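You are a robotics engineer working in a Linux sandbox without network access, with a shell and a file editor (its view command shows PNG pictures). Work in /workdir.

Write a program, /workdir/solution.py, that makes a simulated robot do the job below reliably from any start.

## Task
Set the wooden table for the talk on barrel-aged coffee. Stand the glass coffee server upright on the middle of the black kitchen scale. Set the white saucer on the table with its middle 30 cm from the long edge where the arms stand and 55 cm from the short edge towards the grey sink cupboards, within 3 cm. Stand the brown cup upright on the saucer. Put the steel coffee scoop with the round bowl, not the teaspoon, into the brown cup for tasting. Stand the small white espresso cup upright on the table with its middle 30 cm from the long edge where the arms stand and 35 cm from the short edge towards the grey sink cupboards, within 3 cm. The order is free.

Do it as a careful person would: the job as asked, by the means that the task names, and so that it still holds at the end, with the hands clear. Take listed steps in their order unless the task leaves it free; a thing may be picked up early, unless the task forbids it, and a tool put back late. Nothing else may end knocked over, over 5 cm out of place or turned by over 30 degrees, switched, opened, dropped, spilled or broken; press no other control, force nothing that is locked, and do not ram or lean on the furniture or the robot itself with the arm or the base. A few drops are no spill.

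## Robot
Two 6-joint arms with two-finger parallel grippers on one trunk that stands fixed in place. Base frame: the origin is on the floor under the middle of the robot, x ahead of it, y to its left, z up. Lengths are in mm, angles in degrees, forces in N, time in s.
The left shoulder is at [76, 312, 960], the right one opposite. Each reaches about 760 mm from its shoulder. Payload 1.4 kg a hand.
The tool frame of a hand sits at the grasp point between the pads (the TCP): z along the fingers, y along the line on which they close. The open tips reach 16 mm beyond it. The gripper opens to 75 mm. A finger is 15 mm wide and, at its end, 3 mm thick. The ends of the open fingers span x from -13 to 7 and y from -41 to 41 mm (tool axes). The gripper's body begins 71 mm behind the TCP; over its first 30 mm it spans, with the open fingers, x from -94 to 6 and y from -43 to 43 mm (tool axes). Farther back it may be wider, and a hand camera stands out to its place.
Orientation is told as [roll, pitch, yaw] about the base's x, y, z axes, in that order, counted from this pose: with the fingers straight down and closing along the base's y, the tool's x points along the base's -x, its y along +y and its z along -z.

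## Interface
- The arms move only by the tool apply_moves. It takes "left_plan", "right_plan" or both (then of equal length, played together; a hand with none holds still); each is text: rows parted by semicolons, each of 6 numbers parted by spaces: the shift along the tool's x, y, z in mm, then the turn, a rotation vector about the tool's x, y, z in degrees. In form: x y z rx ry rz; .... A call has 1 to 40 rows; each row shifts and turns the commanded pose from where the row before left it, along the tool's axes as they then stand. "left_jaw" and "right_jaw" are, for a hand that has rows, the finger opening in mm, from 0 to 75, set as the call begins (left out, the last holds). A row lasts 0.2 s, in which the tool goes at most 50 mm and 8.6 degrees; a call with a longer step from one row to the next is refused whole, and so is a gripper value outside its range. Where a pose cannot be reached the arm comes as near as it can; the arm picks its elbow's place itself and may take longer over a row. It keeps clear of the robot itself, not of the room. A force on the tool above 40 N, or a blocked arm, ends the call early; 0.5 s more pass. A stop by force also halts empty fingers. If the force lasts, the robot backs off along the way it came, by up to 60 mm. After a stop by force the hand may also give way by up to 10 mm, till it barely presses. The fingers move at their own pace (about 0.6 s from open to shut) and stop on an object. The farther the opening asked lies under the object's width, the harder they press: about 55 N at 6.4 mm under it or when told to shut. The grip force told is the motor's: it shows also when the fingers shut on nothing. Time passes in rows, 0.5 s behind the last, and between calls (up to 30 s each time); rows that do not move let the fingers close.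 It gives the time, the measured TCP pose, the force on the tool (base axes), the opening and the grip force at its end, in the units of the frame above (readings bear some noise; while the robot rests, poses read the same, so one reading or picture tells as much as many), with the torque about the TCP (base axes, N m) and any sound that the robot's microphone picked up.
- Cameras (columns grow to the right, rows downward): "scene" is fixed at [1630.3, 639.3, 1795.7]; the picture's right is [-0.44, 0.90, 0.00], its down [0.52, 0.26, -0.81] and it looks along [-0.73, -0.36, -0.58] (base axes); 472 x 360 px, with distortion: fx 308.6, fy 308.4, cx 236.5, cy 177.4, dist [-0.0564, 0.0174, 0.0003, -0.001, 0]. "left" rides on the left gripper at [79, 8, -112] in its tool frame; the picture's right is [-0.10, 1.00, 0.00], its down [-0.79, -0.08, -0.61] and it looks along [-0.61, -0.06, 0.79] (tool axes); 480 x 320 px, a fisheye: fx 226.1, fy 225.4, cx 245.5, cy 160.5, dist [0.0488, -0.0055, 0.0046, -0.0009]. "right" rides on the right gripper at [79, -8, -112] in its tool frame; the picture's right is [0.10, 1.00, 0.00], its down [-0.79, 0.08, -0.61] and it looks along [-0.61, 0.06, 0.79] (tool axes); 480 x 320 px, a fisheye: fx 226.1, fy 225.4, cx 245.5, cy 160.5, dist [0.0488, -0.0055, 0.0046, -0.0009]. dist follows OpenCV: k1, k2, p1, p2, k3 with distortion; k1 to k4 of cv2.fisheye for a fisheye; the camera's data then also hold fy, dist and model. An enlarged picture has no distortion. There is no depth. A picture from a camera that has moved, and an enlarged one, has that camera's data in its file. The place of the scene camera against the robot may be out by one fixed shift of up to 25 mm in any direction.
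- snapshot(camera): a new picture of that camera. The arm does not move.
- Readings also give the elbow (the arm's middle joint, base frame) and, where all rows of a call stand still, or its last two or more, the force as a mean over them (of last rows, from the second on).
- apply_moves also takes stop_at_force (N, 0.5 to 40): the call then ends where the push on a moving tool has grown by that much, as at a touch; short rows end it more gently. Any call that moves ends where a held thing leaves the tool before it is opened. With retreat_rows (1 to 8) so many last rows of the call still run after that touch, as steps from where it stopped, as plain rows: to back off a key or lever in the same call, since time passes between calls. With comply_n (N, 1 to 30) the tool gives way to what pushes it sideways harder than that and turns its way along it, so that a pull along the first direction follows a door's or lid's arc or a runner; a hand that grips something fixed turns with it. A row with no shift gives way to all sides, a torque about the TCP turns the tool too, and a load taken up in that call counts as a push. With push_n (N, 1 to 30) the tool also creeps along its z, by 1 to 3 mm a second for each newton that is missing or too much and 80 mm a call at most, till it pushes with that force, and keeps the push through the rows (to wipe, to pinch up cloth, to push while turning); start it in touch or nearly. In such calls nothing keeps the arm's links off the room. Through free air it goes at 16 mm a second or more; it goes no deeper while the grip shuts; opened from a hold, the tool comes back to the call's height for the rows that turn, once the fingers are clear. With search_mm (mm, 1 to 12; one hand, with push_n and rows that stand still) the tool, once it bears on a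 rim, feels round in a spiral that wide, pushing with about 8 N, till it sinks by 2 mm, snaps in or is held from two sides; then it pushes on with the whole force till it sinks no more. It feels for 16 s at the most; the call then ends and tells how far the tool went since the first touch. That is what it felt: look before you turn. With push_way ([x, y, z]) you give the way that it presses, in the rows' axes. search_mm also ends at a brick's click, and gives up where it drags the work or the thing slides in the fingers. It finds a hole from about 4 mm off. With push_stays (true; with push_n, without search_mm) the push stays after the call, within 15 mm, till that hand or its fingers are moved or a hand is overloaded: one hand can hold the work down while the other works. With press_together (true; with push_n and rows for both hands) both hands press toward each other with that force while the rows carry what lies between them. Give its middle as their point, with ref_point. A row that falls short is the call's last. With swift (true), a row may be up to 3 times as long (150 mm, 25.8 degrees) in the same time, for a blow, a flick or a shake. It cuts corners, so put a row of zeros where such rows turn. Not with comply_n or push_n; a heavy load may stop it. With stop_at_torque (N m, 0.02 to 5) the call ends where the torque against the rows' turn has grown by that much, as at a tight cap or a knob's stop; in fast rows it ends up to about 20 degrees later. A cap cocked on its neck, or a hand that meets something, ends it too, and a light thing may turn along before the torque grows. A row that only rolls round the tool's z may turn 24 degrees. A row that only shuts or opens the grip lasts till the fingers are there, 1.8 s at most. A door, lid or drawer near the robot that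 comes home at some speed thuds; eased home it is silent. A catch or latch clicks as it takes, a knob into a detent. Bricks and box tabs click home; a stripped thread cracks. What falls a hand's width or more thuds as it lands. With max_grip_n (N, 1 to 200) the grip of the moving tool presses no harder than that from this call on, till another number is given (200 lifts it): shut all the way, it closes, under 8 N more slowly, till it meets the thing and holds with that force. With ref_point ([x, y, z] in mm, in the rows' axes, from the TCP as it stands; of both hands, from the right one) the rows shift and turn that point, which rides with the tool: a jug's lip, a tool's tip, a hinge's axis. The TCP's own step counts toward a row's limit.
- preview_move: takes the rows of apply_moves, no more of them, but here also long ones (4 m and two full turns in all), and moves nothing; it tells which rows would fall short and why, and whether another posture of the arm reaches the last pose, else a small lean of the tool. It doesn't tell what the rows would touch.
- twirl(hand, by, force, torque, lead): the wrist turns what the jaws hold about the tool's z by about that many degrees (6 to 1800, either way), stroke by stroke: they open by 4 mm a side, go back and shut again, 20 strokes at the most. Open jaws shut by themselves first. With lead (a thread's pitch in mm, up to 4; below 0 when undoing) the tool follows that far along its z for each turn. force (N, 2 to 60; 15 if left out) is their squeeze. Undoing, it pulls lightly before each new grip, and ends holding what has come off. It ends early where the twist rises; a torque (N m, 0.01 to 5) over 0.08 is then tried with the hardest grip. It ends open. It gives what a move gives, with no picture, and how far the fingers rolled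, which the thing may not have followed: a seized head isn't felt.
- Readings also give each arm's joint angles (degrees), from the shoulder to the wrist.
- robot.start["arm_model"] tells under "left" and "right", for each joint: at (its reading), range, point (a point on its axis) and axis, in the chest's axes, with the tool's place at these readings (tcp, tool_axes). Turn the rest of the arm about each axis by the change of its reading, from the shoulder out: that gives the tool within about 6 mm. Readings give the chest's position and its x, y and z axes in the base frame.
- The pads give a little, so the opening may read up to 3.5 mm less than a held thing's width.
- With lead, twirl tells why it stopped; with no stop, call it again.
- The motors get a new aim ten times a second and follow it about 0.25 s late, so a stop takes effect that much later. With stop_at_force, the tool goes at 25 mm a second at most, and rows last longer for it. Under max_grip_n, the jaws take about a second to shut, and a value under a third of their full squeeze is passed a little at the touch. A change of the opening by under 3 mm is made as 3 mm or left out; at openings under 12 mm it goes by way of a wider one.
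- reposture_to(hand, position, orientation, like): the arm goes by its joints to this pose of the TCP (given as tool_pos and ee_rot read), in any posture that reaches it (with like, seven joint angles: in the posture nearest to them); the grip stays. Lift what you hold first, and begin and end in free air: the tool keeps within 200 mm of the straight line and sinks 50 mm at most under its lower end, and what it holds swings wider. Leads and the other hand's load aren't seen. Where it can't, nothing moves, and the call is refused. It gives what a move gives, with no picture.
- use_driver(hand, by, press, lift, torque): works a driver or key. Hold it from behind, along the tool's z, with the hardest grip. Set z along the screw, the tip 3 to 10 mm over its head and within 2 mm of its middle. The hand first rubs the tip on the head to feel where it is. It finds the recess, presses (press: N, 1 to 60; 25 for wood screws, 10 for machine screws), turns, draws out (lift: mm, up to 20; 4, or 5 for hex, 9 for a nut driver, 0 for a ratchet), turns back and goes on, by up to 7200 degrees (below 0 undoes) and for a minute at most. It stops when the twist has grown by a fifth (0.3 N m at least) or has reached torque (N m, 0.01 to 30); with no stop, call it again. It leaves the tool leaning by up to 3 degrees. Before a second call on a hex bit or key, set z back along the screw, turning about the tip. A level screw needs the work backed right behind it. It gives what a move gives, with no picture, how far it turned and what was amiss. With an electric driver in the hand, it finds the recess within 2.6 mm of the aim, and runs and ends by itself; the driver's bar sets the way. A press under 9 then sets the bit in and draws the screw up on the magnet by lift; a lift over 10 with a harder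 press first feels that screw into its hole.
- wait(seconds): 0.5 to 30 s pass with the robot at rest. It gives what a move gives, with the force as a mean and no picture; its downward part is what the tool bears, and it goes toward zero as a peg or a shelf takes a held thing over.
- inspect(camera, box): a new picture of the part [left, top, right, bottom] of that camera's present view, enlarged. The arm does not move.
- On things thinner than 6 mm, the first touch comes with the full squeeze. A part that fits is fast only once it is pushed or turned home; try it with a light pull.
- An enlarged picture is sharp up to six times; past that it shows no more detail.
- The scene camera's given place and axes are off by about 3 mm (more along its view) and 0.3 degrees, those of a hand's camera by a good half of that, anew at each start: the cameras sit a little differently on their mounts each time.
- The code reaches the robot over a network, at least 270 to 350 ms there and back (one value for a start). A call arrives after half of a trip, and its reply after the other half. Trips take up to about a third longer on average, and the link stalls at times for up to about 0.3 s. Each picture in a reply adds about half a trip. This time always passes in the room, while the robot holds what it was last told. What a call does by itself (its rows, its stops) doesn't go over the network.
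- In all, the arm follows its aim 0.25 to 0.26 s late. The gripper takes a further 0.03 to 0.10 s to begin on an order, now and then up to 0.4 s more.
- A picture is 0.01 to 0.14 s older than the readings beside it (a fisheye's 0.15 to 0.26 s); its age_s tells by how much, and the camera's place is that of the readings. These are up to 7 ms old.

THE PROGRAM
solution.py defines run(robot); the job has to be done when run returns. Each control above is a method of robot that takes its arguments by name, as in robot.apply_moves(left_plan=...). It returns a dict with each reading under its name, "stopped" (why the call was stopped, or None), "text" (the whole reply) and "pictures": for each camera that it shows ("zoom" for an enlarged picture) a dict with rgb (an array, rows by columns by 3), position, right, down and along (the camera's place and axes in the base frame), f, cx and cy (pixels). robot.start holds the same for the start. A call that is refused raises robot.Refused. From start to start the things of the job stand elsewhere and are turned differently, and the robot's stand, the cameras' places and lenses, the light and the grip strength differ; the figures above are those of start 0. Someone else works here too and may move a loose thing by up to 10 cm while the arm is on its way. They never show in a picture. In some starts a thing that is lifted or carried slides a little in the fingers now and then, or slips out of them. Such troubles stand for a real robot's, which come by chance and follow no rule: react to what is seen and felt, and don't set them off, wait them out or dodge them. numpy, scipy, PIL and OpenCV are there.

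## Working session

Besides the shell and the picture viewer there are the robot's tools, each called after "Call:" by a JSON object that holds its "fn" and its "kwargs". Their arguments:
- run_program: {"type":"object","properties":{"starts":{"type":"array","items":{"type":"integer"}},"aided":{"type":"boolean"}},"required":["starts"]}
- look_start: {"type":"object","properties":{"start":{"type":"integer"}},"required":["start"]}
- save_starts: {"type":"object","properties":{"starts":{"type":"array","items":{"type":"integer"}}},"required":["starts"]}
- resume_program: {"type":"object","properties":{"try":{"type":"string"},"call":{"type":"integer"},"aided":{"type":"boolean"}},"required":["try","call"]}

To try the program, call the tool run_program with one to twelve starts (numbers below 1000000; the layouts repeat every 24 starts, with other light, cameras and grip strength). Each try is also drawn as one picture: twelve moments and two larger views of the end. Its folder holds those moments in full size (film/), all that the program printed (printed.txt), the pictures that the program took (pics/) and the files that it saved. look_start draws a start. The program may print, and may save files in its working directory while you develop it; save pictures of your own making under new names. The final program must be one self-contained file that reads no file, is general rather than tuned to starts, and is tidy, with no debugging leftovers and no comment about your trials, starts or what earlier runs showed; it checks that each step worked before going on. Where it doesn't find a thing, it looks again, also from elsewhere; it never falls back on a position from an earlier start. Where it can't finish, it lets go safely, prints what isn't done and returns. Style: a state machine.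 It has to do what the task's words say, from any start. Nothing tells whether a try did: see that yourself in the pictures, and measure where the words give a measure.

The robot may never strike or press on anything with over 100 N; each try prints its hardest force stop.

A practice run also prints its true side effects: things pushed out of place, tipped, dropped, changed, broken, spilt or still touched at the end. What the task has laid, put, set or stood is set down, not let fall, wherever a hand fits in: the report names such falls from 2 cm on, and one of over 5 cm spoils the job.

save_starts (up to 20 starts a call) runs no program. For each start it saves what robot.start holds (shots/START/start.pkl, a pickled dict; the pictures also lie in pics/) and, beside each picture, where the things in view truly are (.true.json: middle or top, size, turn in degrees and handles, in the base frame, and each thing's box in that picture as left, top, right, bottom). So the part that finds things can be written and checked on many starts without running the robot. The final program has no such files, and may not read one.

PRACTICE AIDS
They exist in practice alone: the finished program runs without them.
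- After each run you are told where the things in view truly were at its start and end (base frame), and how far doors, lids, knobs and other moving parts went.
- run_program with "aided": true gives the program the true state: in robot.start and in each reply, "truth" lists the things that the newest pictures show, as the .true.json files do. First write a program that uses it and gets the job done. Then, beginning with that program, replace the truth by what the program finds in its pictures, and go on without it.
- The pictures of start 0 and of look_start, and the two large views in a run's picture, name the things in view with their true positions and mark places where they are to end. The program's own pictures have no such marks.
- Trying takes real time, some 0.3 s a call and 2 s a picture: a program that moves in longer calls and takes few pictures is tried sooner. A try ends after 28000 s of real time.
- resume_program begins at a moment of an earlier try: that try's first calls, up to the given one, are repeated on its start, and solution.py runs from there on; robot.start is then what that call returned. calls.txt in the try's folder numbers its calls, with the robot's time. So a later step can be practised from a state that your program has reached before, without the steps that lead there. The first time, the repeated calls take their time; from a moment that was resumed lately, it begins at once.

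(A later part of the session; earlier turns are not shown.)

```bash
cd /workdir; cat src/20_pics.py; 
```

```text
# ---------------------------------------------------------------- pictures and the table

def camera_pose(shot):
    pose = shift(*(np.array(shot["position"]) - [0.0, 0.0, TABLE_HEIGHT]))
    pose[:3, :3] = Rotation.from_matrix(np.array([shot["right"], shot["down"], shot["along"]]).T).as_matrix()
    return pose


def blur(image, width):
    return cv2.GaussianBlur(image, (0, 0), width)


def band_pass(image, mask, fine, coarse):
    """Detail between two blur widths, from the masked pixels alone."""
    weight = mask.astype(np.float32)
    low = [blur(image * weight, width) / (blur(weight, width) + 1e-4) for width in (fine, coarse)]
    return (low[0] - low[1]) * weight


def shrink(mask, pixels):
    return cv2.erode(mask.astype(np.uint8), np.ones((2 * pixels + 1,) * 2), borderValue=0) > 0


def colours(rgb):
    """Red, green and blue; where over-exposure has burnt out the wood, they are rebuilt from what blue is left."""
    red, green, blue = np.moveaxis(blur(rgb.astype(np.float32), 0.7), -1, 0)
    if ((green > 245.0) & (blue < 200.0)).mean() > 0.02:
        white = np.interp(blue, [228.0, 252.0], [0.0, 1.0]).astype(np.float32)
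        wood, blue = np.minimum(blue, 228.0), blue + 170.0 * white
        red = np.where(red > 248.0, np.maximum(red, 2.4 * wood * (1.0 - white) + blue * white), red)
        green = np.where(green > 248.0, np.maximum(green, 1.85 * wood * (1.0 - white) + blue * white), green)
    return red, green, blue


class Picture:
    """A picture with its camera's pose, split into the channels that the searches use."""

    def __init__(self, shot, pose):
        self.shot, self.pose = shot, pose
        red, green, blue = colours(shot["rgb"])
        warmth = (red - blue) / (red + blue + 20.0)
        warm = (warmth > 0.18) & (green > 0.55 * red) & (green < 0.97 * red) & (red > 50.0)
        usual = np.median(warmth[warm]) if warm.sum() > 500 else 0.45
        self.wood = shrink(warm & (warmth > 0.55 * usual), 2)
        self.channels = {
            "plain": 1.0 - warmth / usual,
            "light": np.log(0.3 * red + 0.7 * green + 8.0),
            "white": np.log(blue + 15.0),
        }
        self.channels["dark"] = -self.channels["light"]
        self.channels["warm"] = -self.channels["plain"]
        self.channels["cool"] = blue - red
        self.visible = np.ones(red.shape, np.float32)

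    def project(self, points, pose=None):
        pose = self.pose if pose is None else pose
        x, y, z = np.moveaxis(((points - pose[:3, 3]) @ pose[:3, :3]).astype(np.float32), -1, 0)
        shot, radius = self.shot, np.hypot(x, y) + 1e-6
        if shot.get("model") == "fisheye":
            angle = np.minimum(np.arctan2(radius, z), 1.5)
            scale = angle * np.polyval(np.r_[shot["dist"][::-1], 1.0], angle ** 2) / radius
        else:
            scale = 1.0 / np.maximum(z, 1.0)
            if "dist" in shot:
                scale = scale * np.polyval(np.r_[shot["dist"][1::-1], 1.0], np.minimum(radius * scale, 1.5) ** 2)
        return np.stack([shot["cx"] + shot["f"] * x * scale,
                         shot["cy"] + shot.get("fy", shot["f"]) * y * scale], -1).astype(np.float32)

    @staticmethod
    def sample(image, pixels):
        """Values of the image at an (n, m, 2) array of pixels, zero outside it."""
        return cv2.remap(image.astype(np.float32, copy=False), pixels, None, cv2.INTER_LINEAR)

    def range_of(self, points):
        return norm(points - self.pose[:3, 3])

    def shows(self, point, radius):
        """Whether some of a ball may lie within the picture."""
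        pixel, margin = self.project(point), radius * self.shot["f"] / self.range_of(point)
        return bool((pixel > -margin).all() and (pixel < margin + np.array(self.visible.shape[::-1])).all())

    def without(self, bodies):
        """This picture with the outlines of convex bodies, given as (points, margin), left out of all searches."""
        picture = copy.copy(self)
        picture.visible = self.visible.copy()
        for points, margin in bodies:
            points = points[(points - self.pose[:3, 3]) @ self.pose[:3, 2] > 0.0]
            if len(points):
                hull = cv2.convexHull(np.clip(self.project(points), -4000, 4000).astype(np.int32))
                width = 5.0 + 2.0 * margin * self.shot["f"] / self.range_of(points.mean(0))
                cv2.fillConvexPoly(picture.visible, hull, 0.0)
                cv2.polylines(picture.visible, [hull], True, 0.0, int(min(width, 1000.0)))
        return picture


class Table:
    """The table top: where its edges are, and a map of its grain as the scene camera sees it."""

    CELL = 2.0

    def __init__(self, overview):
        self.camera = overview.pose
        self.corner = self.rough_corner(overview)
        self.fit_edges([overview])

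    @staticmethod
    def rough_corner(picture):
        """The corner with the least x and y, as the best fit of the top's outline to the wood."""
        cell, origin, border = 10.0, np.array([0.0, -1400.0]), 5
        x, y = np.meshgrid(np.arange(0.0, 1800.0, cell), np.arange(0.0, 2800.0, cell), indexing="ij")
        pixels = picture.project(np.stack([x + origin[0], y + origin[1], 0 * x], -1))
        votes = picture.sample(2.0 * picture.wood - 1.0, pixels)
        outline = np.pad(np.ones((TABLE_SIZE / cell).astype(int), np.float32), border, constant_values=-1.0)
        fit = cv2.matchTemplate(votes, outline, cv2.TM_CCORR)
        return origin + (np.array(np.unravel_index(fit.argmax(), fit.shape)) + border) * cell

    def outline(self):
        """Points of the table's outline as the scene camera sees it, and their outward directions."""
        points, normals = [], []
        for axis, far in itertools.product((0, 1), (0, 1)):
            normal = np.eye(3)[axis] * (2 * far - 1)
            edge = np.zeros((60, 3))
            edge[:, axis] = self.corner[axis] + far * TABLE_SIZE[axis]
            edge[:, 1 - axis] = self.corner[1 - axis] + np.linspace(0.06, 0.94, 60) * TABLE_SIZE[1 - axis]
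            edge[:, 2] = -TABLE_THICKNESS if (self.camera[:3, 3] - edge[0]) @ normal > 0 else 0.0
            points.append(edge)
            normals.append(np.tile(normal, (60, 1)))
        return np.concatenate(points), np.concatenate(normals)

    def edge_misses(self, picture, points, normals, reach):
        """How far outside the points the wood ends in this picture, and where that is plain to see."""
        offsets = np.arange(-reach - 8.0, reach + 8.1, 0.5)
        pixels = picture.project(points[:, None] + offsets[:, None] * normals[:, None], self.camera)
        plain, cool = (picture.sample(picture.channels[name], pixels) for name in ("plain", "cool"))
        rough = cv2.blur(np.gradient(plain, axis=1), (9, 1))[:, 16:-16].argmax(1) + 16
        window = np.arange(len(points))[:, None], rough[:, None] + np.arange(-16, 17)
        plain, rise = plain[window], np.gradient(cool, axis=1)[window].clip(0.0) ** 2 + 1e-9
        good = (picture.sample(picture.visible, pixels).min(1) > 0.99) & (plain[:, 0] < 0.45)
        return (rise * offsets[window[1]]).sum(1) / rise.sum(1), good & (plain[:, -1] - plain[:, 0] > 0.3)

    def fit_edges(self, pictures):
        """Correct the scene camera's height and axes, and the table's place, by the table's outline."""
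        given = camera_pose(pictures[0].shot)
        sureness = np.diag(1.0 / np.array([200.0, 200.0, 5.0, 0.07, 0.07, 0.2]) ** 2)
        for reach in (40.0, 25.0, 12.0, 8.0):
            points, normals = self.outline()
            ray = points - self.camera[:3, 3]
            slope = normals - np.outer((normals * ray).sum(1) / ray[:, 2], [0.0, 0.0, 1.0])
            slope = np.tile(np.hstack([slope, np.radians(np.cross(ray, slope))]), (len(pictures), 1))
            miss, good = np.hstack([self.edge_misses(picture, points, normals, reach) for picture in pictures])
            weight = good * np.repeat([min(1.0, picture.shot["f"] / 1000.0) for picture in pictures], len(points))
            change = np.zeros(6)
            for width in (20.0, 10.0, 5.0, 3.0, 2.0, 2.0):
                trusted = slope.T * weight / (1.0 + ((miss + slope @ change) / width) ** 2) ** 2
                change = -np.linalg.solve(trusted @ slope + sureness,
                                          trusted @ miss + sureness @ difference(given, self.camera))
            self.corner = self.corner - change[:2]
            self.camera = nudge(self.camera, np.r_[0.0, 0.0, change[2:]])
        for picture in pictures:
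            picture.pose = self.camera

    def point(self, from_long_edge, from_short_edge):
        """Measured from the edge where the arms stand and the edge at their right, by the sink."""
        return self.corner + [from_long_edge, from_short_edge]

    def margin(self, points):
        """How far points lie inside the table's edges."""
        inside = points[..., :2] - self.corner
        return np.minimum(inside, TABLE_SIZE - inside).min(-1)

    def start_map(self):
        x, y = np.meshgrid(*[np.arange(6.0, size - 5.0, self.CELL) for size in TABLE_SIZE], indexing="ij")
        self.cells = np.stack([x + self.corner[0], y + self.corner[1], 0 * x], -1)
        self.grain = np.zeros(x.shape, np.float32)
        self.mapped = np.zeros(x.shape, np.float32)

    @staticmethod
    def from_above(picture, cells, pose=None):
        """Brightness of the table at these cells, and where the picture shows bare wood."""
        pixels = picture.project(cells, pose)
        return picture.sample(picture.channels["light"], pixels), picture.sample(picture.wood, pixels) > 0.99

    def add_to_map(self, picture):
        light, bare = self.from_above(picture, self.cells)
        self.mapped += bare
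        self.grain += (band_pass(light, bare, 0.3, 12.0) - self.grain) * bare / np.maximum(self.mapped, 1.0)

    def locate(self, picture):
        """True pose of a hand camera and its covariance, by the grain; None if unsure."""
        eye = picture.pose[:3, 3]
        near = norm(self.cells[..., :2] - eye[:2]) < np.clip(2.3 * eye[2], 240.0, 450.0)
        if near.sum() < 2000:
            return None
        window = np.ix_(near.any(1), near.any(0))
        cells, grain, near = self.cells[window], self.grain[window], near[window]
        usable = near & (self.mapped[window] > 0)
        fits = [self.align(picture, pose, cells, grain, usable)
                for pose in self.guesses(picture, cells, grain, usable)]
        match, pose, information = max(fits, key=lambda fit: fit[0])
        if match < 0.6:
            return None
        spread = np.linalg.inv(information + 1e-6 * np.eye(6))
        return (pose, spread) if np.diag(spread)[:3].max() < 2.0 ** 2 else None

    def guesses(self, picture, cells, grain, usable):
        """The camera poses near the expected one whose view correlates best with the map."""
        turns, pad = (-6.0, -3.0, 0.0, 3.0, 6.0), 12
        known = np.pad(np.clip(band_pass(grain, usable, 2.0, 10.0)[::2, ::2], -0.06, 0.06), pad)
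        found = []
        for spin in itertools.product(turns, repeat=3):
            light, bare = self.from_above(picture, cells[::2, ::2], nudge(picture.pose, (0.0, 0.0, 0.0) + spin))
            seen = np.clip(band_pass(light, bare, 1.0, 5.0), -0.06, 0.06)
            energy = cv2.matchTemplate(known ** 2, bare.astype(np.float32), cv2.TM_CCORR).clip(0.0) + 0.01
            match = cv2.matchTemplate(known, seen, cv2.TM_CCORR) / np.sqrt(energy * ((seen ** 2).sum() + 0.01))
            offset = (np.array(np.unravel_index(match.argmax(), match.shape)) - pad) * 2 * self.CELL
            found.append((match.max(), np.r_[offset, 0.0, spin]))
        found.sort(key=lambda guess: -guess[0])
        return [nudge(picture.pose, change) for _, change in found[:3]]

    def align(self, picture, pose, cells, grain, usable):
        """Gauss-Newton fit of the camera pose to the map: correlation, pose, information matrix."""
        sureness = np.diag(1.0 / np.array([15.0, 15.0, 10.0, 4.0, 4.0, 4.0]) ** 2)
        for fine, coarse in [(3.0, 12.0)] * 4 + [(1.2, 8.0)] * 8:
            light, bare = self.from_above(picture, cells, pose)
            inner = shrink(bare & usable, 2)
            if inner.sum() < 1000:
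                return 0.0, pose, None
            seen, known = (band_pass(image, bare & usable, fine, coarse) for image in (light, grain))
            seen *= np.median(abs(known[inner])) / (np.median(abs(seen[inner])) + 1e-6)
            along_x, along_y = (slope[inner] for slope in np.gradient((seen + known) / 2, self.CELL))
            seen, known, ray = seen[inner], known[inner], cells[inner] - pose[:3, 3]
            slope = np.stack([along_x, along_y, -(along_x * ray[:, 0] + along_y * ray[:, 1]) / ray[:, 2]], -1)
            slope = np.hstack([slope, np.radians(np.cross(ray, slope))])
            noise = 1.5 * np.median(abs(seen - known)) + 1e-4
            weight = 1.0 / (1.0 + ((seen - known) / (2 * noise)) ** 2) / (25.0 * (noise * fine) ** 2)
            information = (slope.T * weight) @ slope
            pull = (slope.T * weight) @ (seen - known) + sureness @ difference(pose, picture.pose)
            pose = nudge(pose, 1.3 * np.linalg.solve(information + sureness, pull))
        match = (weight * seen) @ known / np.sqrt((weight * seen) @ seen * ((weight * known) @ known) + 1e-9)
        return match, pose, information
```

```bash
cd /workdir; cat src/30_things.py; cat dev/build.sh dev/mk.sh dev/mock.py
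```

```text
# ---------------------------------------------------------------- the things and how they look

AROUND = np.arange(0.0, 360.0, 15.0)
NEAR_SIDE = np.arange(-90.0, 91.0, 15.0)
FAR_SIDE = NEAR_SIDE + 180.0


@dataclass
class Contrast:
    """Pairs of points; at the first of a pair the channel is higher, by about the given size."""
    channel: str
    size: float
    high: np.ndarray
    low: np.ndarray
    weight: float = 1.0


def rim(channel, size, radius, height, angles=AROUND, gaps=(1.3, 3.5), weight=1.0):
    """A round edge, seen from +x and above, with the higher values inside it (outside, for negative gaps)."""
    facing = np.cos(np.radians(angles))[:, None]
    inward = ring(-1.0, 0.0, angles) * (1.0 - 0.3 * abs(facing)) + [0.0, 0.0, 0.7] * facing
    high, low = (np.vstack([ring(radius, height, angles) + sign * gap * inward for gap in gaps]) for sign in (1, -1))
    return Contrast(channel, size, high, low, weight)


def flank(channel, size, corners, weight=1.0):
    """The side of a round body, through (radius, height) corners, with the higher values inside."""
    high, low = (np.vstack([curve(corners, 5) + [sign * gap, 0.0, 0.0] for gap in (1.5, 3.5)]) for sign in (-1, 1))
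    return Contrast(channel, size, high, low, weight)


def curve(corners, count):
    """Evenly spread points on a line through (x, z) corners in a thing's plane of symmetry."""
    corners = np.array(corners, float)
    length = np.r_[0.0, np.cumsum(norm(np.diff(corners, axis=0)))]
    x, z = (np.interp(np.linspace(0, length[-1], count), length, values) for values in corners.T)
    return np.stack([x, 0 * x, z], -1)


def oblong(half_x, half_y, height, gap):
    """Points along the straight sides of a rectangle that is grown by gap."""
    t = np.linspace(-0.8, 0.8, 7)
    sides = [np.stack([x + 0 * t, y + 0 * t, height + 0 * t], -1) for sign in (-1, 1)
             for x, y in ((sign * (half_x + gap), t * half_y), (t * half_x, sign * (half_y + gap)))]
    return np.vstack(sides)


@dataclass(eq=False)
class Thing:
    """A thing's shape in its own frame (origin under its axis, handle along x) and where it is.

    body: contrasts that look alike from all sides, given with x towards the camera.
    flanks: contrasts at its outline on either side.
    faces: contrasts that turn with the thing.
    handle: middle line of the handle, with its channel, its contrast and how far beside it to compare.
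    discs: (radius, height) of slices through the body.
    blocks: upright boxes (x, half length, half width, corner radius, top) that enclose it.
    seat: (x, radius, height) of the round patch on which another thing can stand.
    seated: the body and flanks that it shows from above on the thing it belongs on, if they differ.
    aslant: contrasts by which alone it is known when it does not lie level.
    lift, highest: how high it is carried over whatever it passes, and over the table at most.
    """
    name: str
    body: list
    discs: list
    blocks: list
    flanks: list = field(default_factory=list)
    faces: list = field(default_factory=list)
    handle: tuple = None
    seat: tuple = None
    seated: dict = field(default_factory=dict)
    aslant: list = None
    grips: Grips = None
    weight: float = 0.0
    lift: float = 18.0
    highest: float = 85.0
    upright: bool = True
    pose: np.ndarray = None
    lost_at: np.ndarray = None
    rests_on: "Thing" = None
    belongs_on: "Thing" = None
    tries: int = 0

    @property
    def place(self):
        return self.pose[:2, 3]

    @property
    def seat_point(self):
        return (self.pose @ [self.seat[0], 0.0, self.seat[2], 1.0])[:3]


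def make_things():
    saucer = Thing(
        "saucer",
        body=[rim("white", 0.6, 74.5, 18.5, weight=3.0),
              Contrast("white", 0.6, ring(58.0, 14.0, AROUND), ring(100.0, 0.0, AROUND))],
        discs=[(32.0, 1.0), (54.0, 10.0), (75.0, 19.0)],
        blocks=[(0.0, 0.0, 0.0, 75.0, 20.0)],
        seat=(0.0, 45.0, 6.0), grips=rim_grips(), weight=2.0)
    cup = Thing(
        "brown cup",
        body=[rim("white", 0.6, 49.5, 58.0, weight=3.0),
              rim("light", 0.15, 45.0, 58.5, gaps=(-2.2,)),
              Contrast("dark", 0.6, ring(46.5, 42.0, NEAR_SIDE / 2), ring(44.0, 50.0, 180.0 + NEAR_SIDE / 2))],
        flanks=[flank("dark", 0.5, [(38.0, 15.0), (45.5, 32.0)], weight=0.5)],
        discs=[(24.0, 1.0), (36.0, 14.0), (45.0, 32.0), (48.0, 45.0), (49.5, 59.0)],
        blocks=[(0.0, 0.0, 0.0, 50.0, 59.0), (58.0, 12.0, 0.0, 6.0, 52.0)],
        handle=(curve([(53, 48), (63, 48), (71, 40), (71, 30), (64, 21), (50, 18)], 12), "dark", 0.4, 7.5),
        grips=wall_grips(47.5, 59.0, 8.0, 22.0), weight=2.5)
    espresso = Thing(
        "espresso cup",
        body=[rim("white", 0.5, 36.5, 43.0, weight=3.0),
              rim("light", 0.15, 32.2, 43.5, gaps=(-2.2,)),
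              Contrast("plain", 0.4, ring(24.0, 43.5, AROUND), ring(70.0, 10.0, AROUND))],
        flanks=[flank("white", 0.4, [(29.5, 12.0), (34.0, 24.0)], weight=0.5)],
        discs=[(20.0, 1.0), (28.0, 10.0), (34.0, 24.0), (36.5, 44.0)],
        blocks=[(0.0, 0.0, 0.0, 37.0, 44.0), (44.0, 8.0, 0.0, 5.0, 39.0)],
        handle=(curve([(40, 36), (48, 35), (53, 29), (53, 21), (48, 14), (38, 11)], 12), "white", 0.25, 6.0),
        grips=wall_grips(34.7, 44.0, 12.0, 19.0), weight=1.2, lift=14.0)
    server = Thing(
        "server",
        body=[rim("dark", 0.6, 56.0, 6.0, NEAR_SIDE * 0.6),
              rim("dark", 0.6, 43.0, 110.0, FAR_SIDE, weight=0.7),
              rim("dark", 0.5, 42.5, 110.5, NEAR_SIDE * 0.8, gaps=(-1.3, -3.0)),
              rim("dark", 0.5, 22.0, 124.5),
              Contrast("dark", 1.0, ring(43.0, 98.0, NEAR_SIDE), ring(90.0, 0.0, NEAR_SIDE))],
        flanks=[flank("dark", 0.6, [(44.8, 89.0), (43.8, 107.0)], weight=0.6),
                flank("dark", 0.6, [(58.0, 15.0), (56.5, 24.0), (54.0, 33.0)], weight=0.6)],
        discs=[(52.0, 2.0), (62.0, 15.0), (54.0, 42.0), (47.0, 65.0), (43.0, 88.0), (44.0, 117.0)],
        blocks=[(0.0, 0.0, 0.0, 62.0, 45.0), (0.0, 0.0, 0.0, 54.0, 85.0), (-4.0, 3.0, 0.0, 44.0, 120.0),
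                (0.0, 0.0, 0.0, 22.0, 129.0), (64.0, 15.0, 0.0, 6.0, 114.0)],
        handle=(curve([(52, 112), (58, 110), (67, 102), (75, 89), (80, 74), (80, 60), (76.5, 48), (69, 40), (63, 41),
                       (48, 82)], 26), "dark", 0.5, 7.5),
        seated=dict(body=[rim("warm", 0.4, 59.5, 10.0, NEAR_SIDE * 0.9, gaps=(2.0, 4.0), weight=2.0),
                          rim("dark", 0.4, 22.0, 124.5, weight=0.7)],
                    flanks=[flank("warm", 0.4, [(60.5, 16.0), (57.0, 32.0), (52.0, 48.0)], weight=0.5)]),
        grips=handle_grips(), weight=6.3, lift=23.0, highest=54.0)
    stem = curve([(58, 18), (118, 9), (133, 6.5)], 11)
    scoop = Thing(
        "scoop",
        body=[rim("plain", 0.4, 19.7, 24.0, weight=2.0),
              Contrast("plain", 0.4, ring(10.0, 24.0, AROUND), ring(42.0, 8.0, AROUND))],
        discs=[(18.0, 1.0), (20.0, 12.0), (20.0, 24.0)],
        blocks=[(0.0, 0.0, 0.0, 21.0, 25.0), (48.0, 26.0, 0.0, 5.0, 25.0), (98.0, 24.0, 0.0, 6.0, 19.0)],
        handle=(curve([(26, 23), (124, 8)], 16), "plain", 0.3, 6.5),
        aslant=[Contrast("plain", 0.25, stem[:9], stem[:9] + [0.0, beside, 0.0]) for beside in (-11.0, 11.0)]
        + [Contrast("plain", 0.25, stem[8:9], stem[10:], weight=0.4)],
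        grips=stem_grips(), weight=0.4, highest=160.0, upright=False)
    display = np.array([[-88.0, y, 18.0] for y in (-26.0, -22.0, 22.0, 26.0)])
    scale = Thing(
        "scale",
        body=[Contrast("plain", 0.5, ring(78.0, 18.0, AROUND), ring(150.0, 0.0, AROUND))],
        faces=[Contrast("plain", 0.5, *[np.vstack([oblong(110.0, 85.0, 14.0, sign * gap) for gap in (3.0, 8.0)])
                                        for sign in (-1, 1)], weight=3.0),
               Contrast("light", 0.6, display, display + [26.0, 0.0, 0.0], weight=0.5)],
        discs=[(85.0, 18.0)],
        blocks=[(0.0, 95.0, 70.0, 15.0, 19.0), (-86.0, 0.0, 55.0, 10.0, 23.0)],
        seat=(18.0, 90.0, 18.0))
    server.belongs_on, cup.belongs_on, scoop.belongs_on = scale, saucer, cup
    return scale, saucer, cup, server, espresso, scoop


def channel_at(picture, channel, points):
    """Values of a channel at (n, m, 3) points, and whether the picture shows them."""
    pixels = picture.project(points)
    return picture.sample(picture.channels[channel], pixels), picture.sample(picture.visible, pixels) > 0.99


def contrast_votes(marks, picture):
    """For (contrast, poses) pairs, the weighted agreement at each pose and the share that is in view."""
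    agreement = seen = 0.0
    total = sum(contrast.weight for contrast, _ in marks)
    for contrast, poses in marks:
        high, high_seen = channel_at(picture, contrast.channel, apply(poses, contrast.high))
        low, low_seen = channel_at(picture, contrast.channel, apply(poses, contrast.low))
        both = high_seen & low_seen
        agreement = agreement + (np.tanh((high - low) / contrast.size) * both).mean(1) * contrast.weight / total
        seen = seen + both.mean(1) * contrast.weight / total
    return agreement, seen


def camera_from(poses, picture):
    """Where the picture's camera lies in the frame of each pose."""
    return np.einsum("nij,ni->nj", poses[:, :3, :3], picture.pose[:3, 3] - poses[:, :3, 3])


def body_votes(thing, poses, picture):
    if poses[0, 2, 3] > 3.0 and picture.pose[2, 3] > 200.0:
        thing = replace(thing, **thing.seated)
    eye = camera_from(poses, picture)
    facing = poses @ turn("z", heading(eye))
    marks = [(contrast, facing) for contrast in thing.body]
    for contrast in thing.flanks:
        grazing = np.degrees(np.arccos(np.minimum(contrast.high[:, 0].mean() / norm(eye[:, :2]), 0.9)))
        marks += [(contrast, facing @ turn("z", sign * grazing)) for sign in (-1, 1)]
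    return contrast_votes(marks, picture)


def turn_votes(thing, poses, picture):
    """Like body_votes, for the parts that tell how the thing is turned."""
    if thing.handle is None:
        return contrast_votes([(contrast, poses) for contrast in thing.faces], picture)
    line, channel, size, beside = thing.handle
    eye = camera_from(poses, picture)[:, None]
    ray = line - eye
    across = np.cross(np.gradient(line, axis=0), ray)
    across *= beside / (norm(across)[..., None] + 1e-6)
    middle, seen = channel_at(picture, channel, apply(poses, line))
    for radius, height in thing.discs:
        seen &= norm(eye[..., :2] + ray[..., :2] * (height - eye[..., 2:]) / ray[..., 2:]) > radius + 2.0
    sides = [channel_at(picture, channel, apply(poses, line + sign * across))[0] for sign in (-1, 1)]
    step = (middle - np.maximum(*sides) + middle - np.mean(sides, 0)) / 2
    return (np.tanh(step / size) * seen).mean(1), seen.mean(1)


def aslant_votes(thing, poses, picture):
    return contrast_votes([(contrast, poses) for contrast in thing.aslant], picture)


def tally(votes, thing, poses, pictures):
    """Agreement and share in view, summed over pictures; sharper pictures count for more."""
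    agreement = seen = 0.0
    for picture in pictures:
        sharpness = np.minimum(1.0, 1.3 * picture.shot["f"] / picture.range_of(poses[:, :3, 3])) ** 2
        more_agreement, more_seen = votes(thing, poses, picture)
        agreement, seen = agreement + sharpness * more_agreement, seen + sharpness * more_seen
    return agreement, seen


def likeness(thing, poses, pictures, turned=True):
    """How well the pictures show the thing at each pose: about 0 for not at all, up to 1."""
    if thing.aslant and abs(poses[:, 2, 0].mean()) > 0.03:
        agreement, seen = tally(aslant_votes, thing, poses, pictures)
        return (1.6 * agreement - 0.6 * seen) / np.maximum(seen, 0.5)
    agreement, seen = tally(body_votes, thing, poses, pictures)
    score = agreement / np.maximum(seen, 0.5)
    if turned and (thing.handle or thing.faces):
        agreement, seen = tally(turn_votes, thing, poses, pictures)
        score = score + 0.5 * (agreement - 0.3 * seen) / max(np.max(seen), 0.5)
    return score


def polish(thing, pose, pictures, reach=5.0, rise=0.0, lean=0.0):
    """The likeliest pose within about this reach of the given one, by ever narrower sampling; its likeness."""
    pictures = [picture for picture in pictures if picture.shows(pose[:3, 3], 150.0)] or pictures[:1]
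    spread = np.array([reach, reach, rise, lean, lean, 5.0 * bool(thing.handle or thing.faces)]) + 1e-3
    draws = np.random.default_rng(1).standard_normal((160, 6))
    middle, shape = np.zeros(6), np.diag(spread)
    for _ in range(7):
        changes = middle + np.vstack([draws, -draws]) @ shape.T
        scores = likeness(thing, nudge(pose, changes), pictures)
        order = np.argsort(0.01 * ((changes / spread) ** 2).sum(1) - scores)[:20]
        steps = changes[order] - middle
        middle, shape = changes[order].mean(0), np.linalg.cholesky(steps.T @ steps / 20 + np.diag((spread / 100) ** 2))
    return nudge(pose, middle), scores[order].mean()


def search(thing, pictures, places):
    """The best upright pose of the thing near one of the places (x, y, z), and its likeness."""
    poses = shift(*places.T)
    scores = likeness(thing, poses, pictures, turned=False)
    poses = poses[np.argsort(-scores)[:150 if thing.faces else 40]]
    if not (thing.handle or thing.faces):
        return polish(thing, poses[0], pictures)
    poses = poses[:, None] @ turn("z", np.arange(0.0, 360.0, 4.0))
    scores = likeness(thing, poses.reshape(-1, 4, 4), pictures).reshape(poses.shape[:2])
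    by_turn = scores.max(0)
    peaks = np.nonzero((by_turn == maximum_filter1d(by_turn, 15, mode="wrap")) & (by_turn > by_turn.max() - 0.1))[0]
    found = [polish(thing, poses[scores[:, k].argmax(), k], pictures) for k in peaks[np.argsort(-by_turn[peaks])[:3]]]
    return max(found, key=lambda fit: fit[1])


def search_aslant(scoop, pictures):
    """Best pose and likeness of a fallen scoop with its end on the table, and those with its bowl in the cup."""
    x, y, yaw = grid(np.arange(-60.0, 131.0, 8.0), np.arange(-80.0, 81.0, 5.0), np.arange(-50.0, 51.0, 5.0))
    ends = level_under(scoop.lost_at) @ shift(124.0 + x, y, 8.0) @ turn("z", yaw)
    ends = ends[np.argsort(-likeness(scoop, ends @ turn("y", 4.0) @ shift(-124.0, 0.0, -8.0), pictures))[:150]]
    propped = (ends[:, None] @ turn("y", np.arange(-9.0, 13.0, 3.0)) @ shift(-124.0, 0.0, -8.0)).reshape(-1, 4, 4)
    yaw, y, pitch = grid(np.arange(0.0, 360.0, 3.0), [-10.0, 0.0, 10.0], np.arange(27.0, 49.0, 3.0))
    inside = shift(*scoop.belongs_on.pose[:3, 3]) @ turn("z", yaw) @ shift(0.0, y, 14.0) @ turn("y", -pitch)
    found = []
    for poses in (propped, inside):
        agreement, seen = tally(aslant_votes, scoop, poses, pictures)
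        pose, score = polish(scoop, poses[np.argmax(agreement - 0.4 * seen)], pictures, 4.0, rise=1.5, lean=1.5)
        found.append((shift(z=max(0.0, 12.0 - (pose @ [100.0, 0.0, 12.0, 1.0])[2])) @ pose, score))
    return found


cd /workdir; cat src/*.py > ${1:-dev/sol.py}
cd /workdir; bash dev/build.sh; cat src/*.py dev/x7.py > solution.py; python3 -c "import solution"
from t9 import *
import sol
class FR:
    class Refused(Exception):pass
    def __init__(s,st):
        s.start=st;s.rep=dict(st);s.cmd={h:Arm(s,h).read_pose for h in HANDS};s.calls=0;s.low=0
    def apply_moves(s,**k):
        s.calls+=1
        for h,side in zip(HANDS,(1.,-1.)):
            if h+'_plan' in k:
                rows=k[h+'_plan'].split(';');assert len(rows)<=40
                for r in rows:
                    v=np.array(r.split(),float);assert norm(v[:3])<=50 and norm(v[3:])<=8.6,v
                    s.cmd[h]=s.cmd[h]@nudge(np.eye(4),v);q=solve_joints(side,s.cmd[h])
                    assert (q>JOINT_LOW-1.2).all() and (q<JOINT_HIGH+1.2).all(),q
                T=s.cmd[h];s.rep[h+'_tool_pos']=T[:3,3]+[0,0,900];s.rep[h+'_ee_rot']=Rotation.from_matrix((T@DOWN)[:3,:3]).as_euler('xyz',degrees=True)
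                s.rep[h+'_joint angles']=[-side*q[0],q[1],0,q[2]+90,q[3],90+side*q[4],-side*q[5]]
                if h+'_jaw' in k: s.rep[h+'_finger_gap']=max(5.,k[h+'_jaw'])
        return dict(s.rep,stopped=None,text='')
def dry(s,seed=None,mode=''):
    st=pickle.load(open(f'/workdir/shots/{s}/start.pkl','rb'));fr=FR(st);job=Job(fr);rig=job.rig;sc=job.scene;tr,c=truth(s);out=[]
    rng=np.random.default_rng(seed);sol.STIFFNESS=np.full(6,1e6)
    def ft(): rig.table=TB(c)
    rig.find_table=ft;rig.scan=lambda d:[];rig.look=lambda a:type('P',(),dict(shot=0));rig.close_up=lambda *a:None;rig.calibrate=lambda *a:None
    def survey(p):
        for t in sc.things:
            if t.pose is None: sc.put(t,tr[t.name])
        return True
    sc.survey=survey;sc.views_of=lambda *a:[];sol.polish=lambda t,p,*a,**k:(p,1.);job.before_the_hand=lambda:job.transfer.thing.pose
    victim=None if seed is None else sc.things[rng.integers(1,6)] if mode=='pick' else sc.things[rng.integers(0,3)];left=[victim]
    def moves(place,held=None):
        T=job.transfer
        if left[0] and (held is None and T.thing is victim if mode=='pick' else held is not None and held.belongs_on is victim and norm(held.place-victim.place)<rng.uniform(60,300)):
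            t=victim.rests_on or victim if mode!='pick' else victim
            for _ in range(200):
                a=rng.uniform(0,7);P=shift(*rng.uniform(40,100)*np.array([np.cos(a),np.sin(a)]))@t.pose;b=carry_balls(P,thing_balls(t))
                if clearance(b,[o for o in sc.known(t,held) if t not in stack_under(o)])>15 and rig.table.margin(b).min()>10: break
            else: return {}
            left[0]=None;sc.put(t,P);out.append('!'+t.name[:3]);return {t:P}
        return {}
    sc.notice_moves=moves;ch=job.choose;rr=job.turn_back;job.has_slipped=lambda:False
    def choose():
        r=ch();T=job.transfer
        if T: out.append('%s%s/%s%d(%.1f,h%.0f)'%(T.thing.name[:3],'' if (T.goal[2,3]>3 if T.thing.belongs_on else norm(T.goal[:3,3]-job.goal_point(T.thing))<1) else '*',T.arm.hand[0],T.grip,T.cost,T.way[:,2,3].max()))
        return r
    def reroute():
        r=rr();out.append('BACK%d'%len(job.transfer.way));return r
    job.choose=choose;job.turn_back=reroute;t0=time.time();job.run()
    print(s,seed,'OK ' if not job.open_tasks() else 'FAIL',' '.join(out),'%.0fs'%(time.time()-t0),flush=True);return job
if __name__=='__main__':
    mode=sys.argv[1]
    for a in sys.argv[2:]:
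        dry(int(a)%24,None if mode=='none' else int(a),mode)
```

```bash
cd /workdir; bash dev/build.sh; cat src/*.py > solution.py; python3 -c "import solution"; cd dev; (python3 mock.py none 0 1 2 3 4 5 6 7 8 9 10 11 > ma.txt 2>&1 &) ; python3 mock.py none 12 13 14 15 16 17 18 19 20 21 22 23 > mb.txt 2>&1; sleep 20; cat ma.txt mb.txt; cat t71.py; cat t79.py
```

```text
0 None OK  esp/l146(0.0,h13) ser/l21(2.1,h42) sau/l38(0.5,h17) bro/l104(0.2,h39) sco/l10(0.6,h94) 8s
1 None OK  esp/r57(0.0,h13) ser/l11(1.1,h43) sau/l9(0.1,h17) bro/r93(0.2,h39) sco/l1(2.1,h103) 8s
2 None OK  esp/r3(0.0,h13) ser/l9(1.5,h42) sau/l42(0.6,h17) bro/l134(0.2,h39) sco/l19(2.5,h99) 7s
3 None OK  esp/r33(0.0,h13) ser*/l6(1.6,h0) ser/l19(1.3,h46) sau/l9(0.0,h17) bro/l143(0.4,h39) sco/l3(1.9,h101) 4s
4 None OK  esp/r21(0.0,h13) ser/l19(1.4,h43) sau/l91(0.3,h17) bro/r88(0.3,h39) sco/l0(1.1,h101) 8s
5 None OK  esp/r147(0.0,h13) ser/l9(1.9,h43) sau/l5(0.1,h17) bro/l173(0.4,h39) sco/l3(1.5,h101) 7s
6 None OK  esp/r183(0.0,h13) ser/l11(1.0,h42) sau/l83(0.0,h17) bro/l185(0.4,h39) sco/l0(0.9,h99) 8s
7 None OK  esp/r107(0.2,h13) ser/l15(2.3,h42) sau/r24(0.3,h20) bro/r35(0.4,h39) sco*/l7(1.1,h17) sco/r10(1.0,h99) 7s
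8 None OK  esp/r69(0.0,h13) ser/r7(2.4,h42) sau/l71(0.1,h17) bro/r99(0.2,h39) sco/l9(1.6,h103) 7s
9 None OK  esp/r81(0.0,h13) ser*/l6(1.6,h0) ser/l19(1.0,h43) sau/l10(0.2,h17) bro/r142(0.3,h39) sco/l2(1.4,h101) 5s
10 None OK  esp/r57(0.0,h13) ser/l11(1.0,h42) sau/l29(0.1,h17) bro/r64(0.3,h39) sco/l2(2.9,h101) 8s
11 None OK  esp/r111(0.0,h13) sau/l5(0.1,h17) bro/l68(0.2,h39) ser/l11(0.9,h42) sco*/l4(0.7,h23) sco/l1(0.8,h96) 12s
12 None OK  esp/r28(0.1,h13) ser*/l4(1.4,h0) ser/l19(1.1,h42) sau/l57(0.0,h17) bro/l148(0.3,h39) sco/l10(1.0,h99) 7s
13 None OK  esp/r142(0.1,h13) ser/l19(1.2,h43) sau/l50(0.2,h17) bro/l136(0.3,h39) sco/l10(0.9,h99) 9s
14 None OK  esp/r136(0.1,h13) ser/l9(1.4,h42) bro*/r32(0.6,h17) sau/r73(0.0,h17) bro/r23(0.4,h39) sco/l2(1.5,h103) 9s
15 None OK  esp/r134(0.0,h13) ser/l11(1.1,h42) sau/l94(0.1,h17) bro/l177(0.2,h39) sco/l10(1.0,h99) 7s
16 None OK  esp/r57(0.0,h13) ser*/r19(1.2,h29) ser/l19(1.0,h42) sau/l90(0.0,h17) bro/r94(0.3,h39) sco/r9(0.8,h99) 7s
17 None OK  esp/r3(0.0,h13) ser/l14(3.3,h42) sau/l84(0.1,h17) bro/l44(0.2,h39) sco/l25(4.5,h101) 5s
18 None OK  esp/r195(0.0,h13) ser*/l5(1.3,h0) ser/l11(1.2,h42) sau/l62(0.5,h17) bro/l8(0.2,h39) sco*/l5(0.6,h19) sco/l1(0.8,h96) 8s
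19 None OK  esp/r2(0.0,h13) ser/l19(1.1,h42) sau/l91(0.0,h17) bro/r3(0.2,h39) sco/l1(1.4,h101) 8s
20 None OK  esp/r153(0.0,h13) ser/l11(1.4,h45) sau/l68(0.2,h17) bro/l65(0.4,h39) sco/l3(1.5,h101) 8s
21 None OK  esp/r129(0.0,h13) ser/l19(1.0,h42) sau/l3(0.2,h17) bro/l95(0.4,h39) sco/l0(0.9,h99) 7s
22 None OK  esp/r45(0.0,h13) ser/l19(1.2,h46) sau/l0(0.2,h17) bro/l65(0.4,h39) sco/l0(0.9,h99) 8s
23 None OK  esp/r74(0.0,h13) ser*/r1(1.5,h0) ser/l19(1.2,h43) sau/l1(0.1,h17) bro/r86(0.2,h39) sco/l3(1.5,h101) 6s
from mock import *
def setup(s,place):
    st=pickle.load(open(f'/workdir/shots/{s}/start.pkl','rb'));job=Job(FR(st));tr,c=truth(s);job.rig.table=TB(c)
    for t in job.scene.things: job.scene.put(t,place.get(t.name,tr[t.name]))
    return job
def at(x,y,turned,off,z=0.): return shift(x,y,z)@turn('z',turned+180)@shift(-off)
if __name__=='__main__':
    job=setup(14,{'server':at(552,81,-168,11.2),'espresso cup':at(708,-333,84,10)})
    for k in range(2):
        t0=time.time();T=job.next_transfer([job.server]);print(T and (T.thing.name,T.arm.hand,T.grip,T.cost,T.goal[:3,3]),time.time()-t0)
        for arm in job.rig.arms:
            print(arm.hand,hold_costs(arm,job.server,job.server.pose[None],job.scene.known(job.server))[0].round(1))
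            print(slack(arm.solve(job.server.pose@job.server.grips.holds)).round())
        job=setup(14,{'server':at(552,81,-168,11.2),'espresso cup':at(708,-333,84,10),'saucer':shift(696,-126),'brown cup':at(695,-129,-9,13,6.)})
from t71 import *
job=setup(14,{});t=job.server;arm=job.rig.arms[0]
# reach map for the left arm, in its own polar frame: range from shoulder x handle direction relative to outward
yaws=np.arange(-180,180,10.)
for r in range(360,760,30):
    P=shift(60+r,300)@turn('z',yaws);c=hold_costs(arm,t,P,[]);n=t.grips.sliding
    print(r,''.join('L' if np.isfinite(x[n:]).any() else 's' if np.isfinite(x).any() else '.' for x in c))
print('   ',''.join('|' if y%90==0 else ' ' for y in yaws))
for s in range(24):
    tr,c=truth(s);P=tr['server'];o=[]
    for side in(1,-1):
        d=P[:2,3]-[60,300*side];o+=[norm(d),wrap(heading(P[:2,0])-heading(d))]
    g=(tr['scale']@[18,0,0,1])[:2]-[60,300];print(s,np.round(o),round(norm(g)),end=' ;  ' if s%3<2 else '\n')
```

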